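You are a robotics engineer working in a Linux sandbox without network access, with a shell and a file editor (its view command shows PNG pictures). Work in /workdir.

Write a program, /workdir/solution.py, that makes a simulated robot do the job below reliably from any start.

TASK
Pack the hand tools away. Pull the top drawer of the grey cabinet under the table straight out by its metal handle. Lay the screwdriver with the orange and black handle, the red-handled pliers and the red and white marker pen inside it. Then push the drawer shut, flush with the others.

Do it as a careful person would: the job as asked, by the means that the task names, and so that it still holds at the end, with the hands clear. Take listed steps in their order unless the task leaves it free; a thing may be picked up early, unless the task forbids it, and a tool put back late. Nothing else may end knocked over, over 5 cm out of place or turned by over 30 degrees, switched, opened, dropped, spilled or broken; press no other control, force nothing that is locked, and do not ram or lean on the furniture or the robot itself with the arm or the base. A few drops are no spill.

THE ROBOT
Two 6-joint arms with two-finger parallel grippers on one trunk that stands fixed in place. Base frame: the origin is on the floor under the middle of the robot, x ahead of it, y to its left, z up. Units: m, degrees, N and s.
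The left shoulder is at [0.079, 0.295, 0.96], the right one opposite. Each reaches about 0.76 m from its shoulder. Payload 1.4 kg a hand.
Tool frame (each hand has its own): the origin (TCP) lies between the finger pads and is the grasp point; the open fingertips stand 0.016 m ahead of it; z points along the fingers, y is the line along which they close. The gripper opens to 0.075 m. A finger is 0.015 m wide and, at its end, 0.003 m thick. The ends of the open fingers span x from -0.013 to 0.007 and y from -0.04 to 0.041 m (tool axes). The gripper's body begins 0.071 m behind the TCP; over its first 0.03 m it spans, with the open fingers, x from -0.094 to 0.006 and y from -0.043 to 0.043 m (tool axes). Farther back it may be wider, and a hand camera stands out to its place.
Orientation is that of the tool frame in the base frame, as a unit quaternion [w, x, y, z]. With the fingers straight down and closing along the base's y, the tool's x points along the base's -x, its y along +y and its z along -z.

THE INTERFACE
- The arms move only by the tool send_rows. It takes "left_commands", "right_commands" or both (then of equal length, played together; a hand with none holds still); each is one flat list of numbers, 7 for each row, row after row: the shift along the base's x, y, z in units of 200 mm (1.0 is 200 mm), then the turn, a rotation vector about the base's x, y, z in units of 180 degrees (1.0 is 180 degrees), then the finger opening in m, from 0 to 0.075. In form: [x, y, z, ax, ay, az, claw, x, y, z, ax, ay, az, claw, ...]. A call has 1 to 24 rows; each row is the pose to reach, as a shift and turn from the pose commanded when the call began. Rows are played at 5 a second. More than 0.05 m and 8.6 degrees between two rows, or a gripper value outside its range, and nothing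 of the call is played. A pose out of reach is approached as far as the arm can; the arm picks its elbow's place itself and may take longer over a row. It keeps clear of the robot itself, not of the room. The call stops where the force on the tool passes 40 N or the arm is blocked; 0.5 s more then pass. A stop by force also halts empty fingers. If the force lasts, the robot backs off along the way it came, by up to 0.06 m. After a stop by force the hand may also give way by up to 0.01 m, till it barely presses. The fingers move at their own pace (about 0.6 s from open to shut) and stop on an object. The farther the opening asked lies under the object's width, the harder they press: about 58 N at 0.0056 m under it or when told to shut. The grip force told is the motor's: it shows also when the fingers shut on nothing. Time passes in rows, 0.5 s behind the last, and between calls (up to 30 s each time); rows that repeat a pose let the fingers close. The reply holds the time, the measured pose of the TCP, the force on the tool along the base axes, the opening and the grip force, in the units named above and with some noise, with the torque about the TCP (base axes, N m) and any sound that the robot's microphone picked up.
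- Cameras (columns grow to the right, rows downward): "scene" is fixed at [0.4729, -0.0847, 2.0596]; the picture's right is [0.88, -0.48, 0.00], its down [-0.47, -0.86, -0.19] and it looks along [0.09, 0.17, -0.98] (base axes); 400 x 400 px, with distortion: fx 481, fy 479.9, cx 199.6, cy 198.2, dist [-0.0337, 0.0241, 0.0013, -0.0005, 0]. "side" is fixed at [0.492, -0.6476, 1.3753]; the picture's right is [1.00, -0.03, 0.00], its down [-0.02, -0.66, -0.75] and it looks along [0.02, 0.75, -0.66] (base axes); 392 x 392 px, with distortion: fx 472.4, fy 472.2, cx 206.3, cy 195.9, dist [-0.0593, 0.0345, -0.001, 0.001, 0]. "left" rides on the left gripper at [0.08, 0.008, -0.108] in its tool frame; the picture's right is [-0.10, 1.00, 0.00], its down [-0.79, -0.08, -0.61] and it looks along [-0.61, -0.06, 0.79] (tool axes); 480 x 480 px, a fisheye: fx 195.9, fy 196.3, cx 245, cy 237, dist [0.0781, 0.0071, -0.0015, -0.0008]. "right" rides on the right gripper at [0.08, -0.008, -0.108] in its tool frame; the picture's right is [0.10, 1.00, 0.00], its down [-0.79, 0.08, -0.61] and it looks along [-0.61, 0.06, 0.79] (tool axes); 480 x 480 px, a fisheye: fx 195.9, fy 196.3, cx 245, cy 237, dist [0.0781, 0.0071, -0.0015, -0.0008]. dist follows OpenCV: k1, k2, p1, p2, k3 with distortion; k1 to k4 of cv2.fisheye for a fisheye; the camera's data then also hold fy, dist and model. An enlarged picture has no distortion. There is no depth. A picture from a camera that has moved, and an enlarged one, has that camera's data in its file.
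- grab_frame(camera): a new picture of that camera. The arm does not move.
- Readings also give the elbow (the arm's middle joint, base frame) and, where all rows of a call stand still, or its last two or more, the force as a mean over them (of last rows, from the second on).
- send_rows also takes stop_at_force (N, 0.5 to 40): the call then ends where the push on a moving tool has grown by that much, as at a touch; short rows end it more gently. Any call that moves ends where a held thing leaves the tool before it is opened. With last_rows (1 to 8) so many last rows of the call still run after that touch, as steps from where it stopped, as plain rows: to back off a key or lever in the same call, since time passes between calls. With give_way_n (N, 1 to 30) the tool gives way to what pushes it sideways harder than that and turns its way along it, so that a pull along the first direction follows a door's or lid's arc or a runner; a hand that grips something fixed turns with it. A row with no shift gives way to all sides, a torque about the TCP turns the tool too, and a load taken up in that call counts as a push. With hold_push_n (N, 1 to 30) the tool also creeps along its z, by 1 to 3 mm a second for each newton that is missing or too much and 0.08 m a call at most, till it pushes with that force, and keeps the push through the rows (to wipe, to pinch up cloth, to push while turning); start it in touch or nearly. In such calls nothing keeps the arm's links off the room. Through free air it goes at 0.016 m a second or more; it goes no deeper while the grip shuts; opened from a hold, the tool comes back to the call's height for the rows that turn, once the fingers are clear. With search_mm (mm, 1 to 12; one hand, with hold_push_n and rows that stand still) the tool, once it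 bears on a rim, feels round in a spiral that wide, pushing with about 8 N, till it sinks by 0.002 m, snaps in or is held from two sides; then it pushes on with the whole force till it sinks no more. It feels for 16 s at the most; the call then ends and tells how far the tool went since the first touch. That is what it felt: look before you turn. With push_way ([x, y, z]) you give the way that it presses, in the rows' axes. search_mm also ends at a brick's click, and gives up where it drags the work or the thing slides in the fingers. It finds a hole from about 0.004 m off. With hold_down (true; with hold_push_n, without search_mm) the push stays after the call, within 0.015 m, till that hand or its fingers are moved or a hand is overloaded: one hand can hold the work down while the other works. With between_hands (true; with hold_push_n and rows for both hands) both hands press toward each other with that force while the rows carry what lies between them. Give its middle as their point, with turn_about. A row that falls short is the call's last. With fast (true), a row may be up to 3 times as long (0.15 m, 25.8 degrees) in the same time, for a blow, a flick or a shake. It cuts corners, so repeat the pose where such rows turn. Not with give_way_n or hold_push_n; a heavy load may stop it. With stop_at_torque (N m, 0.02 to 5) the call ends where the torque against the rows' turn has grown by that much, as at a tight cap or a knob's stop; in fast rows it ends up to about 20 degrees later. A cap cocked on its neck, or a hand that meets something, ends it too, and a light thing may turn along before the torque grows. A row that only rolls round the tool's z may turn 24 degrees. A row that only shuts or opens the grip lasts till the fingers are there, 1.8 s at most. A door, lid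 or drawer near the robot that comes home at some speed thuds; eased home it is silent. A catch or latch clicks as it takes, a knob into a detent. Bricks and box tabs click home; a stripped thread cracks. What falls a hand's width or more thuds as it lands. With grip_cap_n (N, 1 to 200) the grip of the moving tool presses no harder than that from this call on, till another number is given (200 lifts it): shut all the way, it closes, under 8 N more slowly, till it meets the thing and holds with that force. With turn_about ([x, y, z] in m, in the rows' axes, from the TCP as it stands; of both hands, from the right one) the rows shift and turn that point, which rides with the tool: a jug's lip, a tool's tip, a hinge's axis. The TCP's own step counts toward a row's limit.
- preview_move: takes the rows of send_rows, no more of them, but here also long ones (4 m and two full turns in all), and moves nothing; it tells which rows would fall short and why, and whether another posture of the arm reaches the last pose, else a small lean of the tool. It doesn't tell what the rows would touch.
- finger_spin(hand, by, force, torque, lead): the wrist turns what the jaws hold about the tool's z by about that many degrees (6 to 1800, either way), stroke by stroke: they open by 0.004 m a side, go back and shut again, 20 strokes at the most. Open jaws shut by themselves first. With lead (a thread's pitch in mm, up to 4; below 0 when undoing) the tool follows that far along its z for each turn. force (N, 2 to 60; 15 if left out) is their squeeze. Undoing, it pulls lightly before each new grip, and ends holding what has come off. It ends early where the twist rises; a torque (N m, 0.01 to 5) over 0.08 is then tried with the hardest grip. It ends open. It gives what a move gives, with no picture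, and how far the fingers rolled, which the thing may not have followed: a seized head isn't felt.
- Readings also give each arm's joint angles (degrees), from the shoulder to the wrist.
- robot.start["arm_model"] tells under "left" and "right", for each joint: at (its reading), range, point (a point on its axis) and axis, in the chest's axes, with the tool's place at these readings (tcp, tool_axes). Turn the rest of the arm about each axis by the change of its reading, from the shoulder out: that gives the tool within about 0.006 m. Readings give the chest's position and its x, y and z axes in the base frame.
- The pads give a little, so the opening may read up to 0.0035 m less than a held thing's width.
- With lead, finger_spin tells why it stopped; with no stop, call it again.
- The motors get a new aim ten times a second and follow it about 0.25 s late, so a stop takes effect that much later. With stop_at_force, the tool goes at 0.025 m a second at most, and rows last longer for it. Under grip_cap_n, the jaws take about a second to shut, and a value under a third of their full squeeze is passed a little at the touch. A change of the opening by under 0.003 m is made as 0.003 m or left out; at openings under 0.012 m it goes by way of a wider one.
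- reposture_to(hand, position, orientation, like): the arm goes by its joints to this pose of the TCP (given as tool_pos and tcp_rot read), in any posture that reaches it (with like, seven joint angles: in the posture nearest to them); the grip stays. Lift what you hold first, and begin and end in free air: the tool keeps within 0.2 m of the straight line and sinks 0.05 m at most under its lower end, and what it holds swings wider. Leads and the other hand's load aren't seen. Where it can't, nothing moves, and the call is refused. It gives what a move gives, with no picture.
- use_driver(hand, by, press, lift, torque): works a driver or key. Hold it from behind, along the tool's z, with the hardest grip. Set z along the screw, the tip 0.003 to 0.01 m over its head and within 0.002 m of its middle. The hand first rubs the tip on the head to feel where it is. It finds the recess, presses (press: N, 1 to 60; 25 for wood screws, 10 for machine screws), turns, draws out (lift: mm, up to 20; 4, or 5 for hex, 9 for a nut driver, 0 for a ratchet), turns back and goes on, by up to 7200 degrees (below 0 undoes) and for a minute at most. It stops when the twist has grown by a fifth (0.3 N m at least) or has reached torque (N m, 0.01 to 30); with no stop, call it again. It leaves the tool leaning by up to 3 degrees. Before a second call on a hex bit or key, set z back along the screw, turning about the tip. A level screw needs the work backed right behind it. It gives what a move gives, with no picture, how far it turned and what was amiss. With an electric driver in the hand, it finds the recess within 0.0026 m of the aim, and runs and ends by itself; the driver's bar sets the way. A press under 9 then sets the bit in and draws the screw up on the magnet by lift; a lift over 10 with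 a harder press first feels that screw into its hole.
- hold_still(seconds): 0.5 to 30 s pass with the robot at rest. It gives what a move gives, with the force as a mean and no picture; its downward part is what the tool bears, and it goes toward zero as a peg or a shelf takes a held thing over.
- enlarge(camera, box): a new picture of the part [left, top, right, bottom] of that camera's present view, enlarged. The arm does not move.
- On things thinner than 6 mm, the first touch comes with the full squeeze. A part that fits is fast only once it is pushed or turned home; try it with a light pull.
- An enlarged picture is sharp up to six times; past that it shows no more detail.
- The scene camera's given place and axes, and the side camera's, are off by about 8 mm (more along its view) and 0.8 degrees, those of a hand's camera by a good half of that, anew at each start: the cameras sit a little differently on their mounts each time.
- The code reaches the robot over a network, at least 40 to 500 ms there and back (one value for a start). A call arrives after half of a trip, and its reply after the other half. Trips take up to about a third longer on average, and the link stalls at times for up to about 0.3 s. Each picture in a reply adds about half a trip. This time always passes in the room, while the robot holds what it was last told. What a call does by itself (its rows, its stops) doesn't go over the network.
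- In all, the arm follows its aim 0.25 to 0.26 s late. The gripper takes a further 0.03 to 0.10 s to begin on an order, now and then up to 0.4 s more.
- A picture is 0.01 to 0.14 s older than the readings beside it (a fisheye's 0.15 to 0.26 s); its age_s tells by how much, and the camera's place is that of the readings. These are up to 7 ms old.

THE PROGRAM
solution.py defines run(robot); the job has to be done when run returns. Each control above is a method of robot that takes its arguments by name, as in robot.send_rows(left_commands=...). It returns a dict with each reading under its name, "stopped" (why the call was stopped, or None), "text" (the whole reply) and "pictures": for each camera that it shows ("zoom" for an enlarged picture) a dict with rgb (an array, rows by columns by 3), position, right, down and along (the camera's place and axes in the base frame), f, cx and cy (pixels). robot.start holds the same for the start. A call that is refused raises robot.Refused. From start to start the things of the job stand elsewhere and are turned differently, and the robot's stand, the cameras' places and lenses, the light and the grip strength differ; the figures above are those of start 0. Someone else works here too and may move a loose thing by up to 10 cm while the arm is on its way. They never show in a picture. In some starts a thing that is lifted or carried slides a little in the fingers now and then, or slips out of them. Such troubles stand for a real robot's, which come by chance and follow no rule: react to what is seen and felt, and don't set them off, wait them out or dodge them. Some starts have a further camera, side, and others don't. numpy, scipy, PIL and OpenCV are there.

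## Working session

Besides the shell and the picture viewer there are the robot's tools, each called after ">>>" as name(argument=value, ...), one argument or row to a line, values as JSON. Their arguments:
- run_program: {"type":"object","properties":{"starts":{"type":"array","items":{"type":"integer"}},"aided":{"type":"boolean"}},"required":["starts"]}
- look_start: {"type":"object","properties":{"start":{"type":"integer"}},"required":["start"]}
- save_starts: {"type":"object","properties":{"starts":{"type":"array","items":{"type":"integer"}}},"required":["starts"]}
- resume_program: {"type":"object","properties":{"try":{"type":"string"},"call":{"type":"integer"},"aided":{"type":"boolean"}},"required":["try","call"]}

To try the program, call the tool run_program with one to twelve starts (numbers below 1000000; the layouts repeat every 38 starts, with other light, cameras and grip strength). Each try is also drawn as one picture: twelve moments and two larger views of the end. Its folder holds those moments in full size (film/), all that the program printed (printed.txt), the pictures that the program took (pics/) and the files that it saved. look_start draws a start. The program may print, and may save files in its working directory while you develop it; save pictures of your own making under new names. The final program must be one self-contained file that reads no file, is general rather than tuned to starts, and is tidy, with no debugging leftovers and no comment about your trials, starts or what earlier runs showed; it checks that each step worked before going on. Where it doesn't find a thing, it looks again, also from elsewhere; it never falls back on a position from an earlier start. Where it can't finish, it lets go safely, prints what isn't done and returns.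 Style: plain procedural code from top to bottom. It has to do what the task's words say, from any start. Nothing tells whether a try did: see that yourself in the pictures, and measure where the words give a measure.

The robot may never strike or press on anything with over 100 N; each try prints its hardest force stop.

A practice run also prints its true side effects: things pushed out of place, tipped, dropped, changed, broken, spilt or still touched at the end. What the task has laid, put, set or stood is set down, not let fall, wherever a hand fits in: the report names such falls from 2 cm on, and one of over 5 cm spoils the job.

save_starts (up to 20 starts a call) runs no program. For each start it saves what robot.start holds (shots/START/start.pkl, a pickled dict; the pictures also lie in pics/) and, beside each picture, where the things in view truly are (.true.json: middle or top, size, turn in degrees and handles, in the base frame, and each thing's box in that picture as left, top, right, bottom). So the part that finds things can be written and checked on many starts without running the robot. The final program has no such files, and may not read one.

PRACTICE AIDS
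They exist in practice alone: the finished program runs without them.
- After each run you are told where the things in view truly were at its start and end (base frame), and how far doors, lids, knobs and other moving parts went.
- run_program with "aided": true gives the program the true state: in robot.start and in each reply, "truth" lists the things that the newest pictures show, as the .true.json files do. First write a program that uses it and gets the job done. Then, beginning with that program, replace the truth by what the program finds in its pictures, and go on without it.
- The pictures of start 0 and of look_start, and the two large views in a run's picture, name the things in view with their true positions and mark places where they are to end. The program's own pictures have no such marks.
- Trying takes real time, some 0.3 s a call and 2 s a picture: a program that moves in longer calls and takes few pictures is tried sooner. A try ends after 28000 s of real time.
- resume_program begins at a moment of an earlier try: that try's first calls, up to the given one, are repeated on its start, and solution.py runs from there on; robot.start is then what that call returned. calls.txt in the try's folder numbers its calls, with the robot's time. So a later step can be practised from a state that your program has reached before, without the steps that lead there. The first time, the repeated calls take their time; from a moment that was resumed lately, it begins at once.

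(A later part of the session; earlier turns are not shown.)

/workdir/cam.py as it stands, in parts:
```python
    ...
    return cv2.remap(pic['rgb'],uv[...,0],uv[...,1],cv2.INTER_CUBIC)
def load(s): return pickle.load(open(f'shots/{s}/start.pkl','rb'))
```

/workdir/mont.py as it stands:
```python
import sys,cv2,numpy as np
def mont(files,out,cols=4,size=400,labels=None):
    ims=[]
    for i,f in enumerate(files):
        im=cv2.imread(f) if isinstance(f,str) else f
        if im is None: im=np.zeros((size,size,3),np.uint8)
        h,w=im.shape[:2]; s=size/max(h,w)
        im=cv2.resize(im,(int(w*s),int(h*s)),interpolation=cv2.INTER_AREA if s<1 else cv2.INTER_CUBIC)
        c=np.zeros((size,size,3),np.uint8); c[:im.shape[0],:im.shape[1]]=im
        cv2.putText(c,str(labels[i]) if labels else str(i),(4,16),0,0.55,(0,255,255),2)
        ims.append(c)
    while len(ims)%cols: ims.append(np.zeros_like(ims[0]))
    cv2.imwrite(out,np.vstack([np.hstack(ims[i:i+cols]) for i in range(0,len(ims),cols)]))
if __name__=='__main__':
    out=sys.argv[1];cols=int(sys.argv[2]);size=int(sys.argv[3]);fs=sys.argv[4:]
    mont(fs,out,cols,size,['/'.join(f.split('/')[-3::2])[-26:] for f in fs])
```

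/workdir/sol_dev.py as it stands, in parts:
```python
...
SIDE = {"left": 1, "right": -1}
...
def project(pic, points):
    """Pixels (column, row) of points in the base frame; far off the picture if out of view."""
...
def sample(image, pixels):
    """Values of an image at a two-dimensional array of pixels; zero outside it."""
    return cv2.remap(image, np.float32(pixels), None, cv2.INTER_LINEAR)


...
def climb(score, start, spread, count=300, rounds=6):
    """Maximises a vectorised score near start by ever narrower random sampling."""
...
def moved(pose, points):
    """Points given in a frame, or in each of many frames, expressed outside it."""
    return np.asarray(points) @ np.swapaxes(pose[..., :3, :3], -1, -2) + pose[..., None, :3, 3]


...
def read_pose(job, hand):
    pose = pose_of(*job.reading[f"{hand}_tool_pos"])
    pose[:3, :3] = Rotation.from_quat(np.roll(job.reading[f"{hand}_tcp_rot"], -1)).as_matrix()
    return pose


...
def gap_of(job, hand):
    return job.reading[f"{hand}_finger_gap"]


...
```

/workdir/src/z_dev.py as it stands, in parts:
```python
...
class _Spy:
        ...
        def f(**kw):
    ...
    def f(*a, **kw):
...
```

>>> run_program(
  starts=[8,22],
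  aided=true,
)

```text
start 8: the program ran to its end; ended at 245 s after 123 calls; force stops 0; side effects: none; picture: runs/008_start8/film.png
truly, at the start (base frame, m): top drawer middle [0.621, 0.098, 0.537], slid to 0.0 (shut 0.0, open 0.315); cross screwdriver middle [0.432, 0.207, 0.775], turned 144.0 degrees; pliers middle [0.636, 0.451, 0.768], turned 127.0 degrees; marker pen middle [0.63, 0.002, 0.769], turned 65.0 degrees; parts brush middle [0.594, 0.368, 0.768], turned -37.0 degrees; scorched armature middle [0.436, 0.552, 0.768], turned -53.0 degrees; rear wheelset middle [0.49, 0.554, 0.769], turned -70.0 degrees; split tyre middle [0.417, 0.58, 0.767], turned -45.0 degrees; parts tray middle [0.456, 0.569, 0.767], turned -45.0 degrees; sponge middle [0.735, 0.255, 0.776]
truly, at the end (base frame, m): top drawer middle [0.621, 0.098, 0.537], slid to 0.0 (shut 0.0, open 0.315); cross screwdriver middle [0.645, 0.177, 0.531], turned 45.0 degrees; pliers middle [0.687, 0.115, 0.523], turned 74.0 degrees; marker pen middle [0.652, 0.152, 0.527], turned 56.0 degrees; parts box middle [0.27, 0.761, 0.77], turned -45.0 degrees; scorched armature middle [0.436, 0.552, 0.768], turned -53.0 degrees; parts tray middle [0.456, 0.569, 0.767], turned -45.0 degrees; motor armature middle [0.465, 0.59, 0.768], turned -25.0 degrees; rear wheelset middle [0.49, 0.554, 0.769], turned -70.0 degrees
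truly, parts that move: top drawer slides from 0 (shut) to 315 (open) mm: 0 at the start, 0 to 276.3 on the way, 0 at the end; parts box lid turns from 0 (shut) to 172 (open) degrees: 6.8 at the start, 6.8 to 6.8 on the way, 6.8 at the end; second drawer slides from 0 (shut) to 315 (open) mm: 0 at the start, 0 to 0 on the way, 0 at the end; third drawer slides from 0 (shut) to 315 (open) mm: 0 at the start, 0 to 0 on the way, 0 at the end; fourth drawer slides from 0 (shut) to 315 (open) mm: 0 at the start, 0 to 0 on the way, 0 at the end; bench scale tare button slides from 0 (shut) to 2 (open) mm: -0 at the start, -0 to -0 on the way, -0 at the end; armature tester button slides from 0 (shut) to 3 (open) mm: -0 at the start, -0 to -0 on the way, -0 at the end; gauss meter button slides from 0 (shut) to 3 (open) mm: -0 at the start, -0 to -0 on the way, -0 at the end

start 22: the program ran to its end; ended at 308 s after 172 calls; force stops 0; side effects: none; picture: runs/008_start22/film.png
truly, at the start (base frame, m): top drawer middle [0.515, 0.203, 0.537], slid to 0.0 (shut 0.0, open 0.315); cross screwdriver middle [0.327, 0.253, 0.775], turned -163.0 degrees; pliers middle [0.58, 0.57, 0.768], turned -128.0 degrees; marker pen middle [0.648, 0.197, 0.769], turned -157.0 degrees; parts brush middle [0.488, 0.474, 0.768], turned -37.0 degrees; sponge middle [0.629, 0.361, 0.776]; rear wheelset middle [0.384, 0.66, 0.769], turned -70.0 degrees; scorched armature middle [0.33, 0.658, 0.768], turned -53.0 degrees; parts tray middle [0.35, 0.675, 0.767], turned -45.0 degrees; split tyre middle [0.311, 0.686, 0.767], turned -45.0 degrees; motor armature middle [0.359, 0.696, 0.768], turned -25.0 degrees; armature tester button middle [0.525, 0.694,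 0.787], slid to -0.0 (shut 0.0, open 0.003); chipped motor magnet middle [0.331, 0.72, 0.768], turned -45.0 degrees
truly, at the end (base frame, m): top drawer middle [0.514, 0.203, 0.537], slid to 0.0002 (shut 0.0, open 0.315); cross screwdriver middle [0.589, 0.244, 0.531], turned 39.0 degrees; pliers middle [0.541, 0.3, 0.523], turned -133.0 degrees; marker pen middle [0.479, 0.211, 0.525], turned 121.0 degrees; parts tray middle [0.35, 0.675, 0.767], turned -45.0 degrees; motor armature middle [0.359, 0.696, 0.768], turned -25.0 degrees; rear wheelset middle [0.384, 0.66, 0.769], turned -70.0 degrees; parts box middle [0.164, 0.867, 0.77], turned -45.0 degrees; gauss meter button middle [0.424, 0.795, 0.787], slid to -0.0 (shut 0.0, open 0.003); parts brush middle [0.488, 0.474, 0.768], turned -37.0 degrees; gauss meter middle [0.438, 0.834, 0.772], turned -45.0 degrees
truly, parts that move: top drawer slides from 0 (shut) to 315 (open) mm: 0 at the start, 0 to 285 on the way, 0.2 at the end; armature tester button slides from 0 (shut) to 3 (open) mm: -0 at the start, -0 to -0 on the way, -0 at the end; gauss meter button slides from 0 (shut) to 3 (open) mm: -0 at the start, -0 to -0 on the way, -0 at the end; second drawer slides from 0 (shut) to 315 (open) mm: 0 at the start, 0 to 0 on the way, 0 at the end; third drawer slides from 0 (shut) to 315 (open) mm: 0 at the start, 0 to 0 on the way, 0 at the end; fourth drawer slides from 0 (shut) to 315 (open) mm: 0 at the start, 0 to 0 on the way, 0 at the end; bench scale tare button slides from 0 (shut) to 2 (open) mm: -0 at the start, -0 to -0 on the way, -0 at the end; cleaner start button slides from 0 (shut) to 3 (open) mm: -0 at the start, -0 to -0 on the way, -0 at the end
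```

View /workdir/runs/008_start8/film.png

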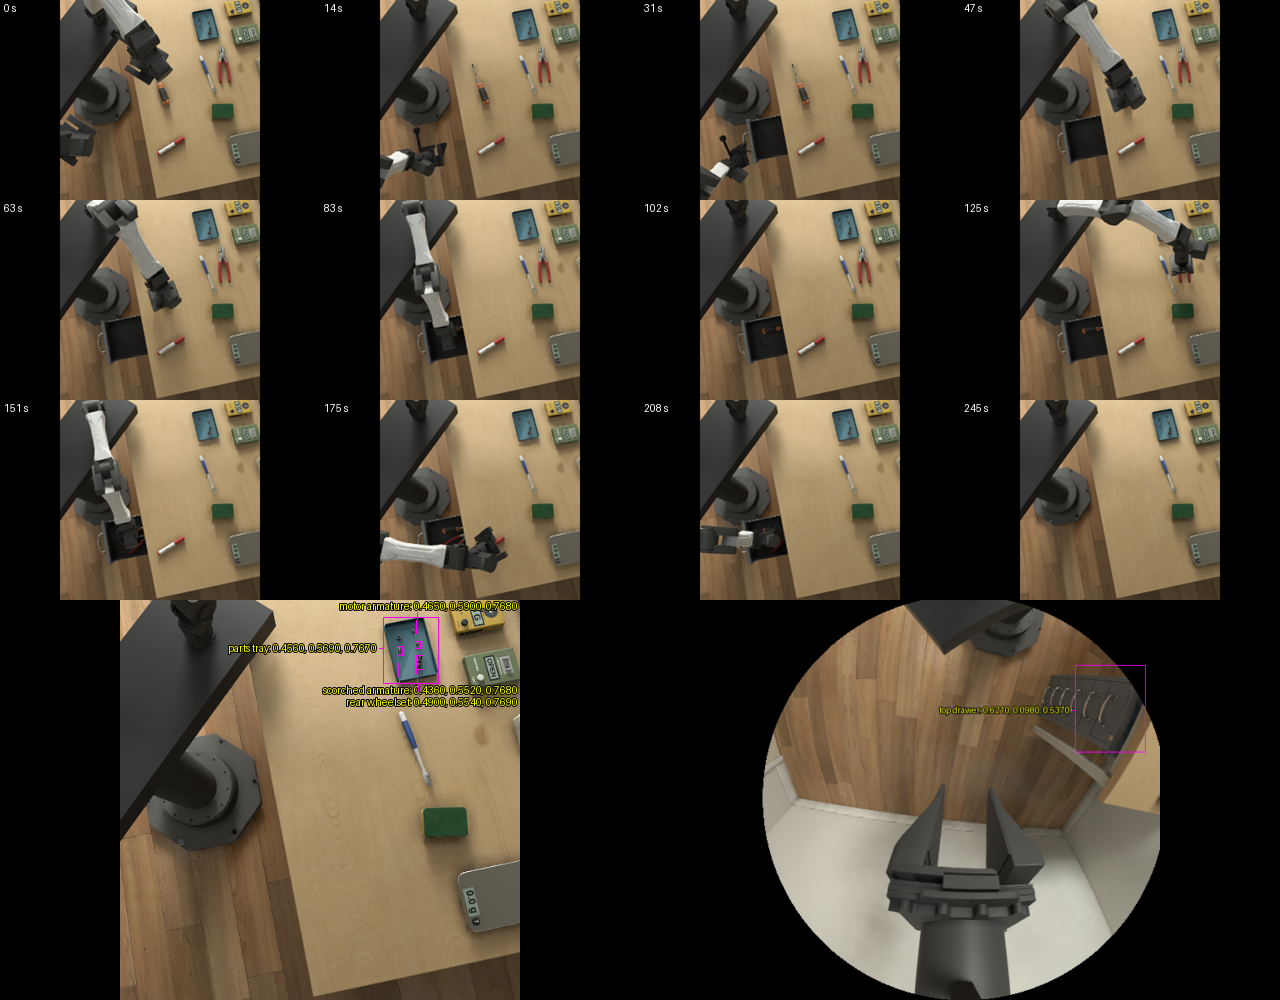

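```bash
cd /workdir; for s in 8 22; do grep -v '^      \.' runs/008_start$s/log.txt | cut -c1-230; done; ls runs/008_start8
```

```text
3 find_table_edge pic -> (0.625 44.000 0.358) 
6 find_cabinet pic (0.418 -0.141 0.635) <0.507,0.009,0.000,-136> (0.025 0.080 0.008) -> (<0.516,-0.017,0.003,-136> 0.872) ERR<-0.003,0.007,0.003,-1>
9 find_cabinet pic (0.494 -0.045 0.586) <0.516,-0.017,0.003,-136> (0.012 0.012 0.008) -> (<0.513,-0.014,0.005,-136> 0.846) ERR<-0.003,0.002,0.005,-1>
12 grip_handle  -> None 
14 slide_drawer  0.310 0.012 -> None 0.282
18 find_tool pic screwdriver 0.760 (0.554 0.304 0.005) 0.550 -> (<0.444,0.207,0.760,143> 0.794) ERR<-0.010,-0.007,-0.015,-1>
18 plan_transfer  screwdriver <0.444,0.207,0.760,143> True None -> [left 180 0 5 15 0.8/1.6 goal<0.060,-0.040,0.516,-165>] 
21 find_tool pic screwdriver 0.760 (0.444 0.207) 0.150 -> (<0.428,0.207,0.760,142> 0.814) ERR<0.003,0.002,-0.015,-2>
21 plan_transfer  screwdriver <0.428,0.207,0.760,142> True [left 180 0 5 15 0.8/1.6 goal<0.060,-0.040,0.516,-165>] -> [left 180 0 5 15 0.8/1.6 goal<0.060,-0.040,0.516,-165>] 
24 find_tool pic screwdriver 0.760 (0.428 0.207) 0.150 -> (<0.428,0.206,0.760,142> 0.771) ERR<0.003,0.004,-0.015,-2>
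34 feel_down  left <0.468,0.177,0.778,141> (0.053 0.069 -0.996) -> 0.002 
35 pick_up  [left 180 0 5 15 0.8/1.6 goal<0.060,-0.040,0.516,-165>] <0.428,0.206,0.760,142> -> True 
45 feel_down  left <0.416,-0.069,0.539,58> (-0.000 -0.000 -1.000) -> -0.002 
49 lay_down  screwdriver [left 180 0 5 15 0.8/1.6 goal<0.060,-0.040,0.516,-165>] -> True 
49 pack_tool  screwdriver -> True 
52 find_tool pic pliers 0.760 (0.554 0.304 0.005) 0.550 -> (<0.635,0.443,0.760,126> 0.858) ERR<-0.006,0.005,-0.008,-1>
52 plan_transfer  pliers <0.635,0.443,0.760,126> True None -> [left 180 5 15 20 2.8/4.1 goal<0.080,0.030,0.516,-165>] 
55 find_tool pic pliers 0.760 (0.635 0.443) 0.150 -> (<0.630,0.458,0.760,126> 0.887) ERR<0.009,0.000,-0.008,-1>
55 plan_transfer  pliers <0.630,0.458,0.760,126> True [left 180 5 15 20 2.8/4.1 goal<0.080,0.030,0.516,-165>] -> [left 180 5 15 20 2.8/4.1 goal<0.080,0.030,0.516,-165>] 
58 find_tool pic pliers 0.760 (0.630 0.458) 0.150 -> (<0.629,0.460,0.760,126> 0.882) ERR<0.011,0.001,-0.008,-1>
67 feel_down  left <0.621,0.440,0.779,121> (0.209 0.153 -0.966) -> 0.006 
68 pick_up  [left 180 5 15 20 2.8/4.1 goal<0.080,0.030,0.516,-165>] <0.629,0.460,0.760,126> -> True 
76 feel_down  left <0.452,-0.089,0.539,54> (-0.000 -0.000 -1.000) -> 0.009 
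80 lay_down  pliers [left 180 5 15 20 2.8/4.1 goal<0.080,0.030,0.516,-165>] -> True 
80 pack_tool  pliers -> True 
83 find_tool pic marker 0.760 (0.554 0.304 0.005) 0.550 -> (<0.632,0.011,0.760,64> 0.846) ERR<0.009,0.002,-0.009,-1>
83 plan_transfer  marker <0.632,0.011,0.760,64> True None -> [right 0 3 -5 40 2.2/4.2 goal<0.020,-0.020,0.516,-165>] 
86 find_tool pic marker 0.760 (0.632 0.011) 0.150 -> (<0.638,0.031,0.760,64> 0.772) ERR<0.030,0.005,-0.009,-1>
86 plan_transfer  marker <0.638,0.031,0.760,64> True [right 0 3 -5 40 2.2/4.2 goal<0.020,-0.020,0.516,-165>] -> [right 0 3 -5 45 2.5/4.9 goal<0.020,-0.020,0.516,-165>] 
89 find_tool pic marker 0.760 (0.638 0.031) 0.150 -> (<0.640,0.040,0.760,64> 0.758) ERR<0.038,0.007,-0.009,-1>
99 feel_down  right <0.632,0.021,0.776,-111> (0.078 -0.039 -0.996) -> 0.005 
100 pick_up  [right 0 3 -5 45 2.5/4.9 goal<0.020,-0.020,0.516,-165>] <0.640,0.040,0.760,64> -> True 
108 feel_down  right <0.473,-0.030,0.537,-116> (-0.000 -0.000 -1.000) -> 0.009 
112 lay_down  marker [right 0 3 -5 45 2.5/4.9 goal<0.020,-0.020,0.516,-165>] -> True 
112 pack_tool  marker -> True 
116 grip_handle  -> None 
117 slide_drawer  0.020 0.012 -> None 0.026
!! 118  {'heard': 'click'}
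118 slide_drawer  -0.020 0.003 -> None -0.006
119 slide_drawer  -0.010 0.012 -> None -0.006
cpu 21 calls 123
3 find_table_edge pic -> (0.631 44.000 0.343) 
6 find_cabinet pic (0.395 -0.140 0.632) <0.486,0.009,0.000,-136> (0.025 0.080 0.008) -> (<0.412,0.101,0.006,-136> 0.545) ERR<-0.013,0.000,0.006,-1>
9 find_cabinet pic (0.534 -0.284 0.634) <0.625,-0.135,0.000,-136> (0.025 0.080 0.008) -> (<0.553,-0.142,-0.009,-136> 0.269) ERR<0.060,0.272,-0.009,-1>
12 find_cabinet pic (0.283 -0.033 0.625) <0.382,0.117,0.000,-136> (0.025 0.080 0.008) -> (<0.400,0.099,0.007,-136> 0.833) ERR<-0.003,-0.007,0.007,-1>
15 find_cabinet pic (0.374 0.077 0.595) <0.400,0.099,0.007,-136> (0.012 0.012 0.008) -> (<0.396,0.097,0.009,-136> 0.859) ERR<0.001,-0.008,0.009,-1>
18 grip_handle  -> None 
20 slide_drawer  0.310 0.012 -> None 0.285
24 find_tool pic screwdriver 0.760 (0.437 0.414 0.009) 0.550 -> (<0.340,0.240,0.760,-164> 0.699) ERR<-0.009,0.016,-0.015,-1>
24 plan_transfer  screwdriver <0.340,0.240,0.760,-164> True None -> [left 180 0 5 10 1.3/1.8 goal<0.060,0.040,0.516,180>] 
27 find_tool pic screwdriver 0.760 (0.340 0.240) 0.150 -> (<0.330,0.256,0.760,-165> 0.775) ERR<-0.004,-0.002,-0.015,-2>
27 plan_transfer  screwdriver <0.330,0.256,0.760,-165> True [left 180 0 5 10 1.3/1.8 goal<0.060,0.040,0.516,180>] -> [left 180 0 5 10 1.3/1.8 goal<0.060,0.040,0.516,180>] 
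30 find_tool pic screwdriver 0.760 (0.330 0.256) 0.150 -> (<0.403,0.251,0.760,-166> 0.710) ERR<-0.002,-0.003,-0.015,-3>
30 plan_transfer  screwdriver <0.403,0.251,0.760,-166> True [left 180 0 5 10 1.3/1.8 goal<0.060,0.040,0.516,180>] -> [left 180 0 5 10 1.3/1.8 goal<0.060,0.040,0.516,180>] 
33 find_tool pic screwdriver 0.760 (0.403 0.251) 0.150 -> (<0.403,0.252,0.760,-165> 0.772) ERR<-0.002,-0.004,-0.015,-2>
43 feel_down  left <0.450,0.266,0.778,-166> (-0.022 0.084 -0.996) -> 0.001 
44 pick_up  [left 180 0 5 10 1.3/1.8 goal<0.060,0.040,0.516,180>] <0.403,0.252,0.760,-165> -> True 
57 feel_down  left <0.345,-0.008,0.543,43> (-0.000 -0.000 -1.000) -> -0.009 
61 lay_down  screwdriver [left 180 0 5 10 1.3/1.8 goal<0.060,0.040,0.516,180>] -> True 
61 pack_tool  screwdriver -> True 
64 find_tool pic pliers 0.760 (0.437 0.414 0.009) 0.550 -> (<0.599,0.547,0.760,-129> 0.799) ERR<0.007,0.029,-0.008,-1>
64 plan_transfer  pliers <0.599,0.547,0.760,-129> True None -> [left 180 0 0 30 2.0/2.7 goal<0.040,-0.030,0.516,-0>] 
67 find_tool pic pliers 0.760 (0.599 0.547) 0.150 -> (<0.587,0.575,0.760,-129> 0.845) ERR<-0.009,0.002,-0.008,-1>
67 plan_transfer  pliers <0.587,0.575,0.760,-129> True [left 180 0 0 30 2.0/2.7 goal<0.040,-0.030,0.516,-0>] -> [left 180 0 0 30 2.0/2.7 goal<0.040,-0.030,0.516,-0>] 
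70 find_tool pic pliers 0.760 (0.587 0.575) 0.150 -> (<0.586,0.576,0.760,-129> 0.821) ERR<-0.008,0.000,-0.008,-1>
79 feel_down  left <0.586,0.576,0.777,-129> (-0.000 0.000 -1.000) -> 0.005 
80 pick_up  [left 180 0 0 30 2.0/2.7 goal<0.040,-0.030,0.516,-0>] <0.586,0.576,0.760,-129> -> True 
93 feel_down  left <0.347,0.091,0.542,-136> (-0.000 -0.000 -1.000) -> -0.008 
97 lay_down  pliers [left 180 0 0 30 2.0/2.7 goal<0.040,-0.030,0.516,-0>] -> True 
97 pack_tool  pliers -> True 
99 find_tool pic marker 0.760 (0.437 0.414 0.009) 0.550 -> (<0.654,0.183,0.760,-158> 0.856) ERR<-0.000,0.016,-0.009,-1>
99 plan_transfer  marker <0.654,0.183,0.760,-158> True None -> [left 180 5 -5 30 2.1/3.3 goal<0.160,-0.010,0.516,-105>] 
103 find_tool pic marker 0.760 (0.654 0.183) 0.150 -> (<0.654,0.198,0.760,-159> 0.875) ERR<-0.006,0.002,-0.009,-2>
103 plan_transfer  marker <0.654,0.198,0.760,-159> True [left 180 5 -5 30 2.1/3.3 goal<0.160,-0.010,0.516,-105>] -> [left 180 5 -5 30 2.1/3.3 goal<0.160,-0.010,0.516,-105>] 
106 find_tool pic marker 0.760 (0.654 0.198) 0.150 -> (<0.567,0.167,0.760,20> 0.846) ERR<0.086,-0.004,-0.009,177>
106 plan_transfer  marker <0.567,0.167,0.760,20> True [left 180 5 -5 30 2.1/3.3 goal<0.160,-0.010,0.516,-105>] -> [left 0 5 -5 30 2.0/3.4 goal<0.140,-0.010,0.516,-15>] 
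109 find_tool pic marker 0.760 (0.567 0.167) 0.150 -> (<0.651,0.193,0.760,-160> 0.760) ERR<-0.002,0.005,-0.009,-3>
109 plan_transfer  marker <0.651,0.193,0.760,-160> True [left 0 5 -5 30 2.0/3.4 goal<0.140,-0.010,0.516,-15>] -> [left 180 5 -5 30 2.0/3.6 goal<0.160,-0.010,0.516,-105>] 
112 find_tool pic marker 0.760 (0.651 0.193) 0.150 -> (<0.567,0.166,0.760,21> 0.845) ERR<0.087,-0.004,-0.009,178>
112 plan_transfer  marker <0.567,0.166,0.760,21> True [left 180 5 -5 30 2.0/3.6 goal<0.160,-0.010,0.516,-105>] -> [left 0 5 -5 30 2.0/3.4 goal<0.140,-0.010,0.516,-15>] 
115 find_tool pic marker 0.760 (0.567 0.166) 0.150 -> (<0.653,0.194,0.760,-159> 0.777) ERR<-0.004,0.004,-0.009,-2>
118 find_tool pic marker 0.760 (0.437 0.414 0.009) 0.550 -> (<0.654,0.183,0.760,-158> 0.856) ERR<-0.000,0.015,-0.009,-1>
118 plan_transfer  marker <0.654,0.183,0.760,-158> True None -> [left 180 5 -5 30 2.1/3.3 goal<0.160,-0.010,0.516,-105>] 
122 find_tool pic marker 0.760 (0.654 0.183) 0.150 -> (<0.655,0.198,0.760,-159> 0.873) ERR<-0.007,0.001,-0.009,-2>
122 plan_transfer  marker <0.655,0.198,0.760,-159> True [left 180 5 -5 30 2.1/3.3 goal<0.160,-0.010,0.516,-105>] -> [left 180 5 -5 30 2.1/3.3 goal<0.160,-0.010,0.516,-105>] 
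125 find_tool pic marker 0.760 (0.655 0.198) 0.150 -> (<0.567,0.168,0.760,20> 0.850) ERR<0.085,-0.005,-0.009,177>
125 plan_transfer  marker <0.567,0.168,0.760,20> True [left 180 5 -5 30 2.1/3.3 goal<0.160,-0.010,0.516,-105>] -> [left 0 5 -5 30 2.0/3.4 goal<0.140,-0.010,0.516,-15>] 
128 find_tool pic marker 0.760 (0.567 0.168) 0.150 -> (<0.652,0.193,0.760,-160> 0.762) ERR<-0.002,0.005,-0.009,-3>
128 plan_transfer  marker <0.652,0.193,0.760,-160> True [left 0 5 -5 30 2.0/3.4 goal<0.140,-0.010,0.516,-15>] -> [left 180 5 -5 30 2.0/3.6 goal<0.160,-0.010,0.516,-105>] 
131 find_tool pic marker 0.760 (0.652 0.193) 0.150 -> (<0.654,0.200,0.760,-159> 0.855) ERR<-0.006,-0.000,-0.009,-2>
140 feel_down  left <0.637,0.192,0.777,-156> (0.032 -0.081 -0.996) -> 0.006 
141 pick_up  [left 180 5 -5 30 2.0/3.6 goal<0.160,-0.010,0.516,-105>] <0.654,0.200,0.760,-159> -> True 
153 feel_down  left <0.266,0.009,0.543,122> (-0.000 -0.000 -1.000) -> -0.007 
157 lay_down  marker [left 180 5 -5 30 2.0/3.6 goal<0.160,-0.010,0.516,-105>] -> True 
157 pack_tool  marker -> True 
165 grip_handle  -> None 
166 slide_drawer  0.020 0.012 -> None 0.024
!! 167  {'heard': 'click'}
167 slide_drawer  -0.019 0.003 -> None -0.010
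168 slide_drawer  -0.014 0.012 -> None -0.010
cpu 35 calls 172
calls.txt
film
film.png
log.txt
p003_scene.pkl
p006_right.pkl
p009_right.pkl
p018_scene.pkl
p021_left.pkl
p024_left.pkl
p052_scene.pkl
p055_left.pkl
p058_left.pkl
p083_scene.pkl
p086_right.pkl
p089_right.pkl
pics
printed.txt
solution.py
```

```bash
cd /workdir; cat > ov.py <<'E'
"""python3 ov.py cols size file[:tool].. -> v/a.png with mask outline and fit"""
import sys,pickle,glob
from sol_dev import *
from mont import mont
N={'screwdriver':'cross screwdriver','pliers':'pliers','marker':'marker pen'}
ims=[];lab=[]
for a in sys.argv[3:]:
    f,*n=a.split(':');f=glob.glob(f'runs/{f}*.pkl')[0];d=pickle.load(open(f,'rb'));pic=d['pic'];im=pic['rgb'][...,::-1].copy();l=f[5:-4].replace('start','')
    if 'shown' in pic: cv2.drawContours(im,cv2.findContours(pic['shown'],cv2.RETR_LIST,cv2.CHAIN_APPROX_NONE)[0],-1,(0,255,0),1)
    ims.append(im);lab.append(l)
mont(ims,'v/a.png',int(sys.argv[1]),int(sys.argv[2]),lab)
E
python3 ov.py 4 400 008_start8/p021 008_start8/p024 008_start8/p055 008_start8/p058 008_start8/p086 008_start8/p089 008_start22/p103 008_start22/p106; grep '^      \.' runs/008_start8/log.txt | sed -n '6,13p;48,66p;92,110p' | cut -c7-200
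```

```text
.11 r1 t21.2 [511.2 -13.7 556.1] lag [ 1.5 -0.7  4.4] F [-2.7 -2.4  4.4] gap 0.0449 0.1 [ 23  93  82 -46  73  76]
.12 r6 t25.4 [512.7 -14.  555.4] lag [ 3.  -1.   3.7] F [-1.5 -1.6  2.3] gap 0.0125 15.2 [ 23  94  82 -46  74  76]
.13 r24 t31.4 [ 331.6 -198.3  557.9] lag [26.6 12.3  6.2] F [1.6 2.3 1.4] gap 0.0133 16.5 [  1  76 112 -10  66  43]
.14 r2 t32.5 [ 314.3 -214.8  558.4] lag [26.4 12.3  6.7] F [3.4 4.1 1.2] gap 0.0136 18.2 [ -2  76 114  -9  66  40]
.15 r6 t34.6 [ 304.4 -221.3  556.1] lag [16.5  5.8  4.4] F [0.1 1.  2.8] gap 0.0397 1.1 [ -2  76 115  -7  68  40]
.16 r4 t36.1 [ 288.9 -240.8  592. ] lag [-3.3  1.5 -1.9] F [-1.   0.6 -5. ] gap 0.0394 0.0 [ -6  68 120  -1  70  38]
.17 r16 t40.4 [ 288.3 -489.1  963.7] lag [ 1.2  1.5 -5.5] F [ 4.3 -2.   0.3] gap 0.0394 0.1 [-40  16  90  75  90   0]
.19 l22 t47.2 [475.8 171.4 869.6] lag [-3.2  0.4  1.8] F [-6.4  1.6 -0.7] gap 0.0751 0.1 [ 19  34  85  45  90 -18]
.63 l1 t122.6 [619.8 437.9 797.8] lag [ 2.7 -0.9  9.5] F [ 1.  -0.1  2. ] gap 0.04 0.1 [-14  62  54  42  77 -68]
.64 l1 t123.5 [617.5 437.6 790.4] lag [ 1.3 -1.5  7.1] F [ 1.1 -0.9  1.2] gap 0.04 0.0 [-14  62  55  41  77 -68]
.65 l1 t124.4 [617.1 438.1 786.5] lag [-0.6 -2.3  8.2] F [-8.4 -3.4  2. ] gap 0.04 0.0 [-14  63  55  41  77 -68]
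.66 l1 t125.3 [617.5 438.5 786. ] lag [-2.4 -3.2 12.7] F [-9.3 -3.1  3.9] gap 0.04 1.1 [-14  63  54  42  77 -68]
.67 l1 t126.2 [617.7 438.4 785.5] lag [-2.2 -3.3 17.2] F [-11.9  -4.2   5.5] gap 0.04 1.0 [-14  64  54  42  77 -68]
.68 l8 t128.6 [619.5 438.4 783.5] lag [-1.1 -3.8 18.4] F [ 2.2 -0.1  6.2] gap 0.0148 55.0 [-14  64  53  42  77 -68]
.69 l24 t134.9 [561.3  69.3 835.2] lag [-3.4  6.3 -7.8] F [-6.9  1.8 -0.9] gap 0.0148 55.9 [ 23  58  52  56  71 -89]
.70 l24 t140.5 [ 407.6 -121.5  635.6] lag [-10.4   4.4  -4.3] F [-7.4  7.3  3.3] gap 0.0148 54.7 [ 50  76  64  20  75 -72]
.71 l4 t142.0 [445.8 -84.2 574.5] lag [-6.2  5.1 -4.5] F [-7.8  6.2  3. ] gap 0.0148 55.0 [ 44  88  55  19  74 -76]
.72 l2 t143.1 [445.5 -83.8 558.8] lag [-6.5  5.5 -5.2] F [-6.3  5.8  2.3] gap 0.0148 55.1 [ 44  91  52  19  74 -76]
.73 l1 t144.0 [450.  -87.4 555.1] lag [-5.9  5.2 -3.9] F [-8.8  7.6  3.7] gap 0.0148 55.7 [ 44  93  48  21  74 -76]
.74 l1 t144.9 [451.5 -88.6 550.3] lag [-5.5  5.2 -3.7] F [-7.8  6.   2.7] gap 0.0148 54.7 [ 44  95  45  22  75 -76]
.75 l1 t145.8 [451.9 -88.8 549.4] lag [-5.4  5.4  0.4] F [-7.1  5.9  5.1] gap 0.0148 54.6 [ 44  96  44  23  75 -76]
.76 l1 t146.8 [453.1 -89.  548.1] lag [-4.2  5.2  4.1] F [-7.4  6.3  5.3] gap 0.0148 54.8 [ 45  97  42  24  75 -76]
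.77 l1 t147.7 [453.6 -89.1 548.3] lag [-3.7  5.1 -1.7] F [ 3.4 -3.9 -1.1] gap 0.0148 55.2 [ 45  97  42  24  75 -76]
.78 l6 t149.8 [453.7 -89.1 548.1] lag [-3.6  5.1 -1.9] F [ 3.1 -5.4 -1.9] gap 0.0267 0.1 [ 45  97  42  24  75 -76]
.79 l3 t151.2 [439.6 -78.8 569.3] lag [-3.5  5.2 -8.4] F [ 5.  -4.9 -5.2] gap 0.0267 0.1 [ 45  86  60  15  75 -76]
.80 l11 t154.4 [ 404.9 -133.5  862.4] lag [  0.8   2.1 -10.6] F [-0.5  2.9 -4. ] gap 0.0267 0.1 [ 52  54  53  53  76 -70]
.81 l24 t160.8 [401.  504.6 944.1] lag [ 3.5  0.1 -4. ] F [-0.7 -0.6 -1.7] gap 0.0267 0.2 [-30  30  73  69  85 -26]
.112 r11 t212.5 [406.  -94.4 865.5] lag [-3.6 -2.6 -5.2] F [ 0.2  0.1 -3.5] gap 0.031 0.2 [ 26  11 129  -1  70 -28]
.113 r20 t217.5 [ 312.6 -226.   601. ] lag [ 0.4 -0.6  2.1] F [0.4 0.5 3.2] gap 0.0449 0.0 [ -2  66 119  -1  70  41]
.114 r4 t219.0 [ 309.7 -212.4  559.4] lag [ 0.3 -2.6  2.7] F [-0.7 -1.4  2.3] gap 0.0449 0.0 [  0  75 114  -6  70  44]
.115 r1 t219.9 [ 310.8 -209.6  556.6] lag [ 1.6 -2.5  2.5] F [-1.9 -0.8  2.8] gap 0.0449 0.0 [  1  76 114  -6  70  45]
.116 r6 t224.0 [ 312.1 -209.2  556. ] lag [ 2.9 -2.1  1.9] F [-1.1 -0.6  3.6] gap 0.0139 15.4 [  1  76 114  -7  70  44]
.117 r22 t229.7 [490.3 -27.4 552.7] lag [-6.5 -1.4 -1.4] F [-2.9 -3.5  5.1] gap 0.0125 17.9 [ 22  90  86 -41  72  74]
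.118 r14 t233.2 [512.6  -4.5 550.4] lag [-12.8  -6.1  -3.7] F [-11.5  -9.3  12.8] gap 0.0119 15.1 [ 23  95  77 -40  72  75]
.119 r1 t234.2 [512.9  -4.9 550.9] lag [-5.7  0.  -3.2] F [ 1.6 -0.7  0.4] gap 0.0116 14.0 [ 24  95  78 -42  73  75]
.120 r6 t236.3 [516.6  -5.  553.1] lag [-2.  -0.1 -1. ] F [ 0.4 -0.2  0.8] gap 0.0397 0.0 [ 24  95  78 -42  73  77]
.121 r4 t237.8 [489.2 -30.  574.4] lag [-3.9 -0.4 -7.4] F [ 2.2  2.2 -4.9] gap 0.0397 0.2 [ 22  87  94 -50  73  76]
.122 r24 t243.9 [ 311.9 -485.   946.6] lag [-0.6  2.1 -5.5] F [ 2.6 -1.1 -2.1] gap 0.0397 0.1 [-37  18  92  69  89   3]
.123 r1 t244.8 [ 286.9 -490.3  965. ] lag [-0.2  0.3 -4.2] F [ 3.4 -1.9 -1.2] gap 0.0397 0.0 [-40  16  90  75  90   0]
```

View /workdir/v/a.png

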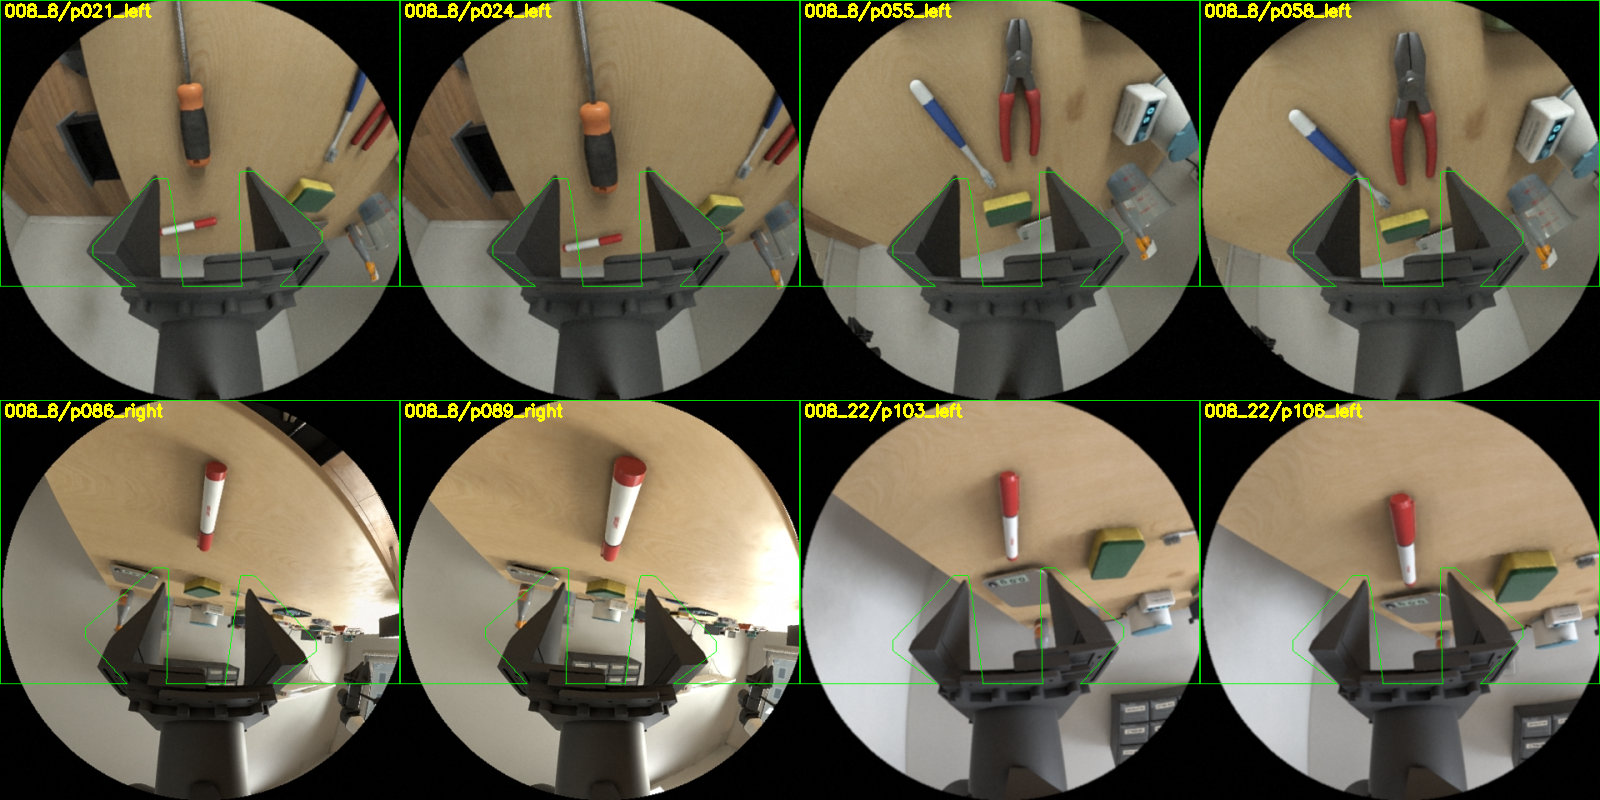

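```bash
cd /workdir; cat > t14.py <<'E'
from sol_dev import *;import pickle,time
from mont import mont
np.set_printoptions(precision=1,suppress=True,linewidth=200)
def edges(m,gap):
    # outline from the outer base over the tip to the inner back
    c=np.array([(m[0],m[1],-0.035),(m[2],m[3],0.016),(m[4],0,0.016),(m[5],0,-0.02)])
    pts=np.vstack([np.linspace(a,b,n+2)[1:-1] for a,b,n in zip(c,c[1:],(14,3,14))]);ways=np.repeat(np.diff(c,axis=0),(14,3,14),0)
    return np.vstack([(pts+[0,gap/2,0])*[1,s,1] for s in (1,-1)]),np.vstack([ways*[1,s,1]*s for s in (1,-1)])
def prep(pic,pose,gap,m):
    P,W=edges(m,gap);t=project(pic,moved(pose,P+0.01*W))-project(pic,moved(pose,P));n=t[:,::-1]*[1,-1]/np.linalg.norm(t,axis=1)[:,None]
    g=np.log(cv2.GaussianBlur(np.float32(pic['rgb'][...,0]),(0,0),1.0)+10);P=moved(pose,P)
    def score(T):
        u=project(pic,P-(T@np.array([pic['right'],pic['down'],pic['along']]))[:,None])
        return np.clip(sample(g,u-1.5*n)-sample(g,u+1.5*n),-0.5,0.7).mean(1)
    return score,P
D=[]
for s in range(40):
    d=pickle.load(open(f'shots/{s}/start.pkl','rb'))
    for h in SIDE: D.append((d['pictures'][h],read_pose(SimpleNamespace(reading=d),h),d[h+'_finger_gap']))
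m=np.array([0.006,0.021,0.006,0.003,-0.005,-0.039])
if __name__=='__main__':
  R=[];ims=[]
  for pic,pose,gap in D:
    sc,P=prep(pic,pose,gap,m);x,v=climb(sc,np.zeros(3),[.003,.003,.007],count=600);R.append(np.r_[x*1000,v*100])
    im=cv2.resize(pic['rgb'][170:330,90:410,::-1],None,fx=2.5,fy=2.5,interpolation=cv2.INTER_CUBIC)
    for u in project(pic,P-x@np.array([pic['right'],pic['down'],pic['along']])): cv2.circle(im,tuple(np.rint((u-[90,170]+.5)*2.5-.5).astype(int).tolist()),1,(0,255,0),-1)
    cv2.putText(im,str(R[-1]),(4,16),0,0.55,(0,255,255),2);ims.append(im)
  R=np.array(R);print(R[::2].mean(0),R[1::2].mean(0),R.std(0),R.min(0),R.max(0))
  o=np.argsort(R[:,3]);sel=[o[0],o[1],o[10],o[40],R[:,2].argmin(),R[:,2].argmax()]
  cv2.imwrite('v/a.png',np.vstack([np.hstack([ims[i] for i in sel[k:k+2]]) for k in (0,2,4)]))
E
python3 t14.py
```

```text
[ 0.  -5.6  5.7 49.1] [ 0.5 -6.8  4.3 39. ] [2.7 2.8 5.8 7.8] [ -9.  -12.3 -15.6  29.7] [ 8.2  3.1 19.8 61.7]
```

View /workdir/v/a.png

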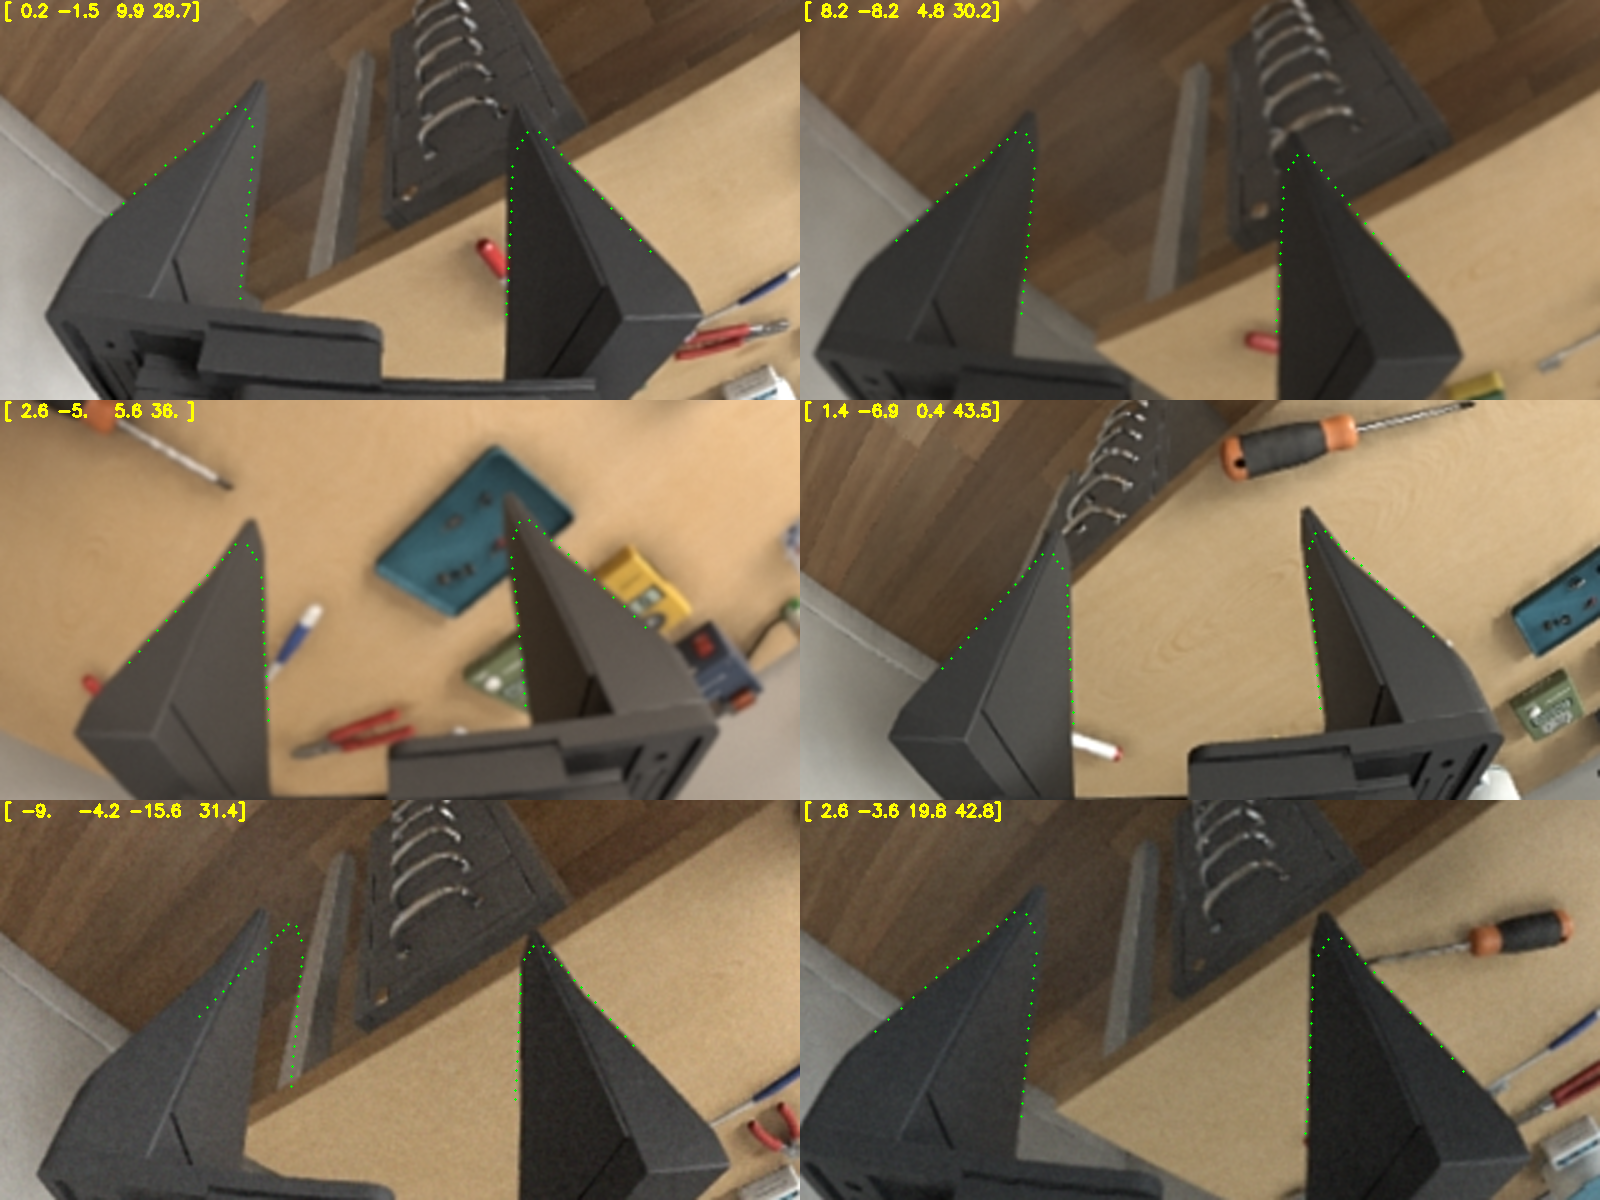

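```bash
cd /workdir; cat > t15.py <<'E'
import t14
from t14 import *
from scipy.optimize import minimize
def edges(m,gap):
    c=np.array([(0.006,m[0],-0.04),(0.006,m[1],m[2]),(0.006,m[3],0.016),(0.006,0,0.016),(-0.007,0,0.016),(m[4],0,-0.02)]);k=(10,5,2,3,10)
    pts=np.vstack([np.linspace(a,b,n+2)[1:-1] for a,b,n in zip(c,c[1:],k)]);ways=np.repeat(np.diff(c,axis=0),k,0)
    return np.vstack([(pts+[0,gap/2+m[5],0])*[1,s,1] for s in (1,-1)]),np.vstack([ways*[1,s,1]*s for s in (1,-1)])
t14.edges=edges
m=np.array([0.024,0.006,-0.005,0.002,-0.039,0.])
for it in range(4):
    R=np.array([np.r_[climb(prep(*d,m)[0],np.zeros(3),[.003,.003,.006],count=400)] for d in D]);good=R[:,3]>0.42
    print(m*1000,R[good].mean(0)*1000,R[good].std(0)*1000,good.sum(),R[::2].mean(0)*1000,R[1::2].mean(0)*1000)
    X=R[:,:3]-R[good,:3].mean(0);idx=np.flatnonzero(good)[:24]
    m=minimize(lambda y:-np.mean([prep(*D[i],y/1000)[0](X[i:i+1])[0] for i in idx]),m*1000,method='Nelder-Mead',options=dict(maxfev=150,initial_simplex=m*1000+np.vstack([np.zeros(6),np.diag([1,1,3,1,3,.5])]))).x/1000
print(m*1000)
E
python3 t15.py
```

```text
[ 24.   6.  -5.   2. -39.   0.] [ -0.   -3.2   5.3 483.1] [ 2.4  2.8  4.7 46.1] 35 [  0.2  -3.2   5.4 466. ] [  0.7  -5.3   5.9 356.1]
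[ 18.7   5.7  -7.6   2.5 -32.6   0.6] [  0.3  -0.4  -0.  538.5] [ 2.5  2.7  5.7 84.4] 55 [  0.2   0.    0.2 566.5] [  0.7  -1.6   0.1 396.6]
[ 18.5   6.6 -11.3   1.9 -33.4   0.6] [  0.3  -0.3   0.5 537.5] [ 2.5  2.7  5.6 83.3] 55 [  0.2   0.1   0.7 564.4] [  0.7  -1.4   0.5 399.4]
[ 18.4   6.5 -11.4   1.8 -33.5   0.7] [  0.3  -0.1   0.2 536.5] [ 2.5  2.7  5.6 83.4] 55 [  0.2   0.2   0.4 563.5] [  0.7  -1.3   0.2 398.5]
[ 18.5   6.7 -11.8   1.7 -33.6   0.7]
```

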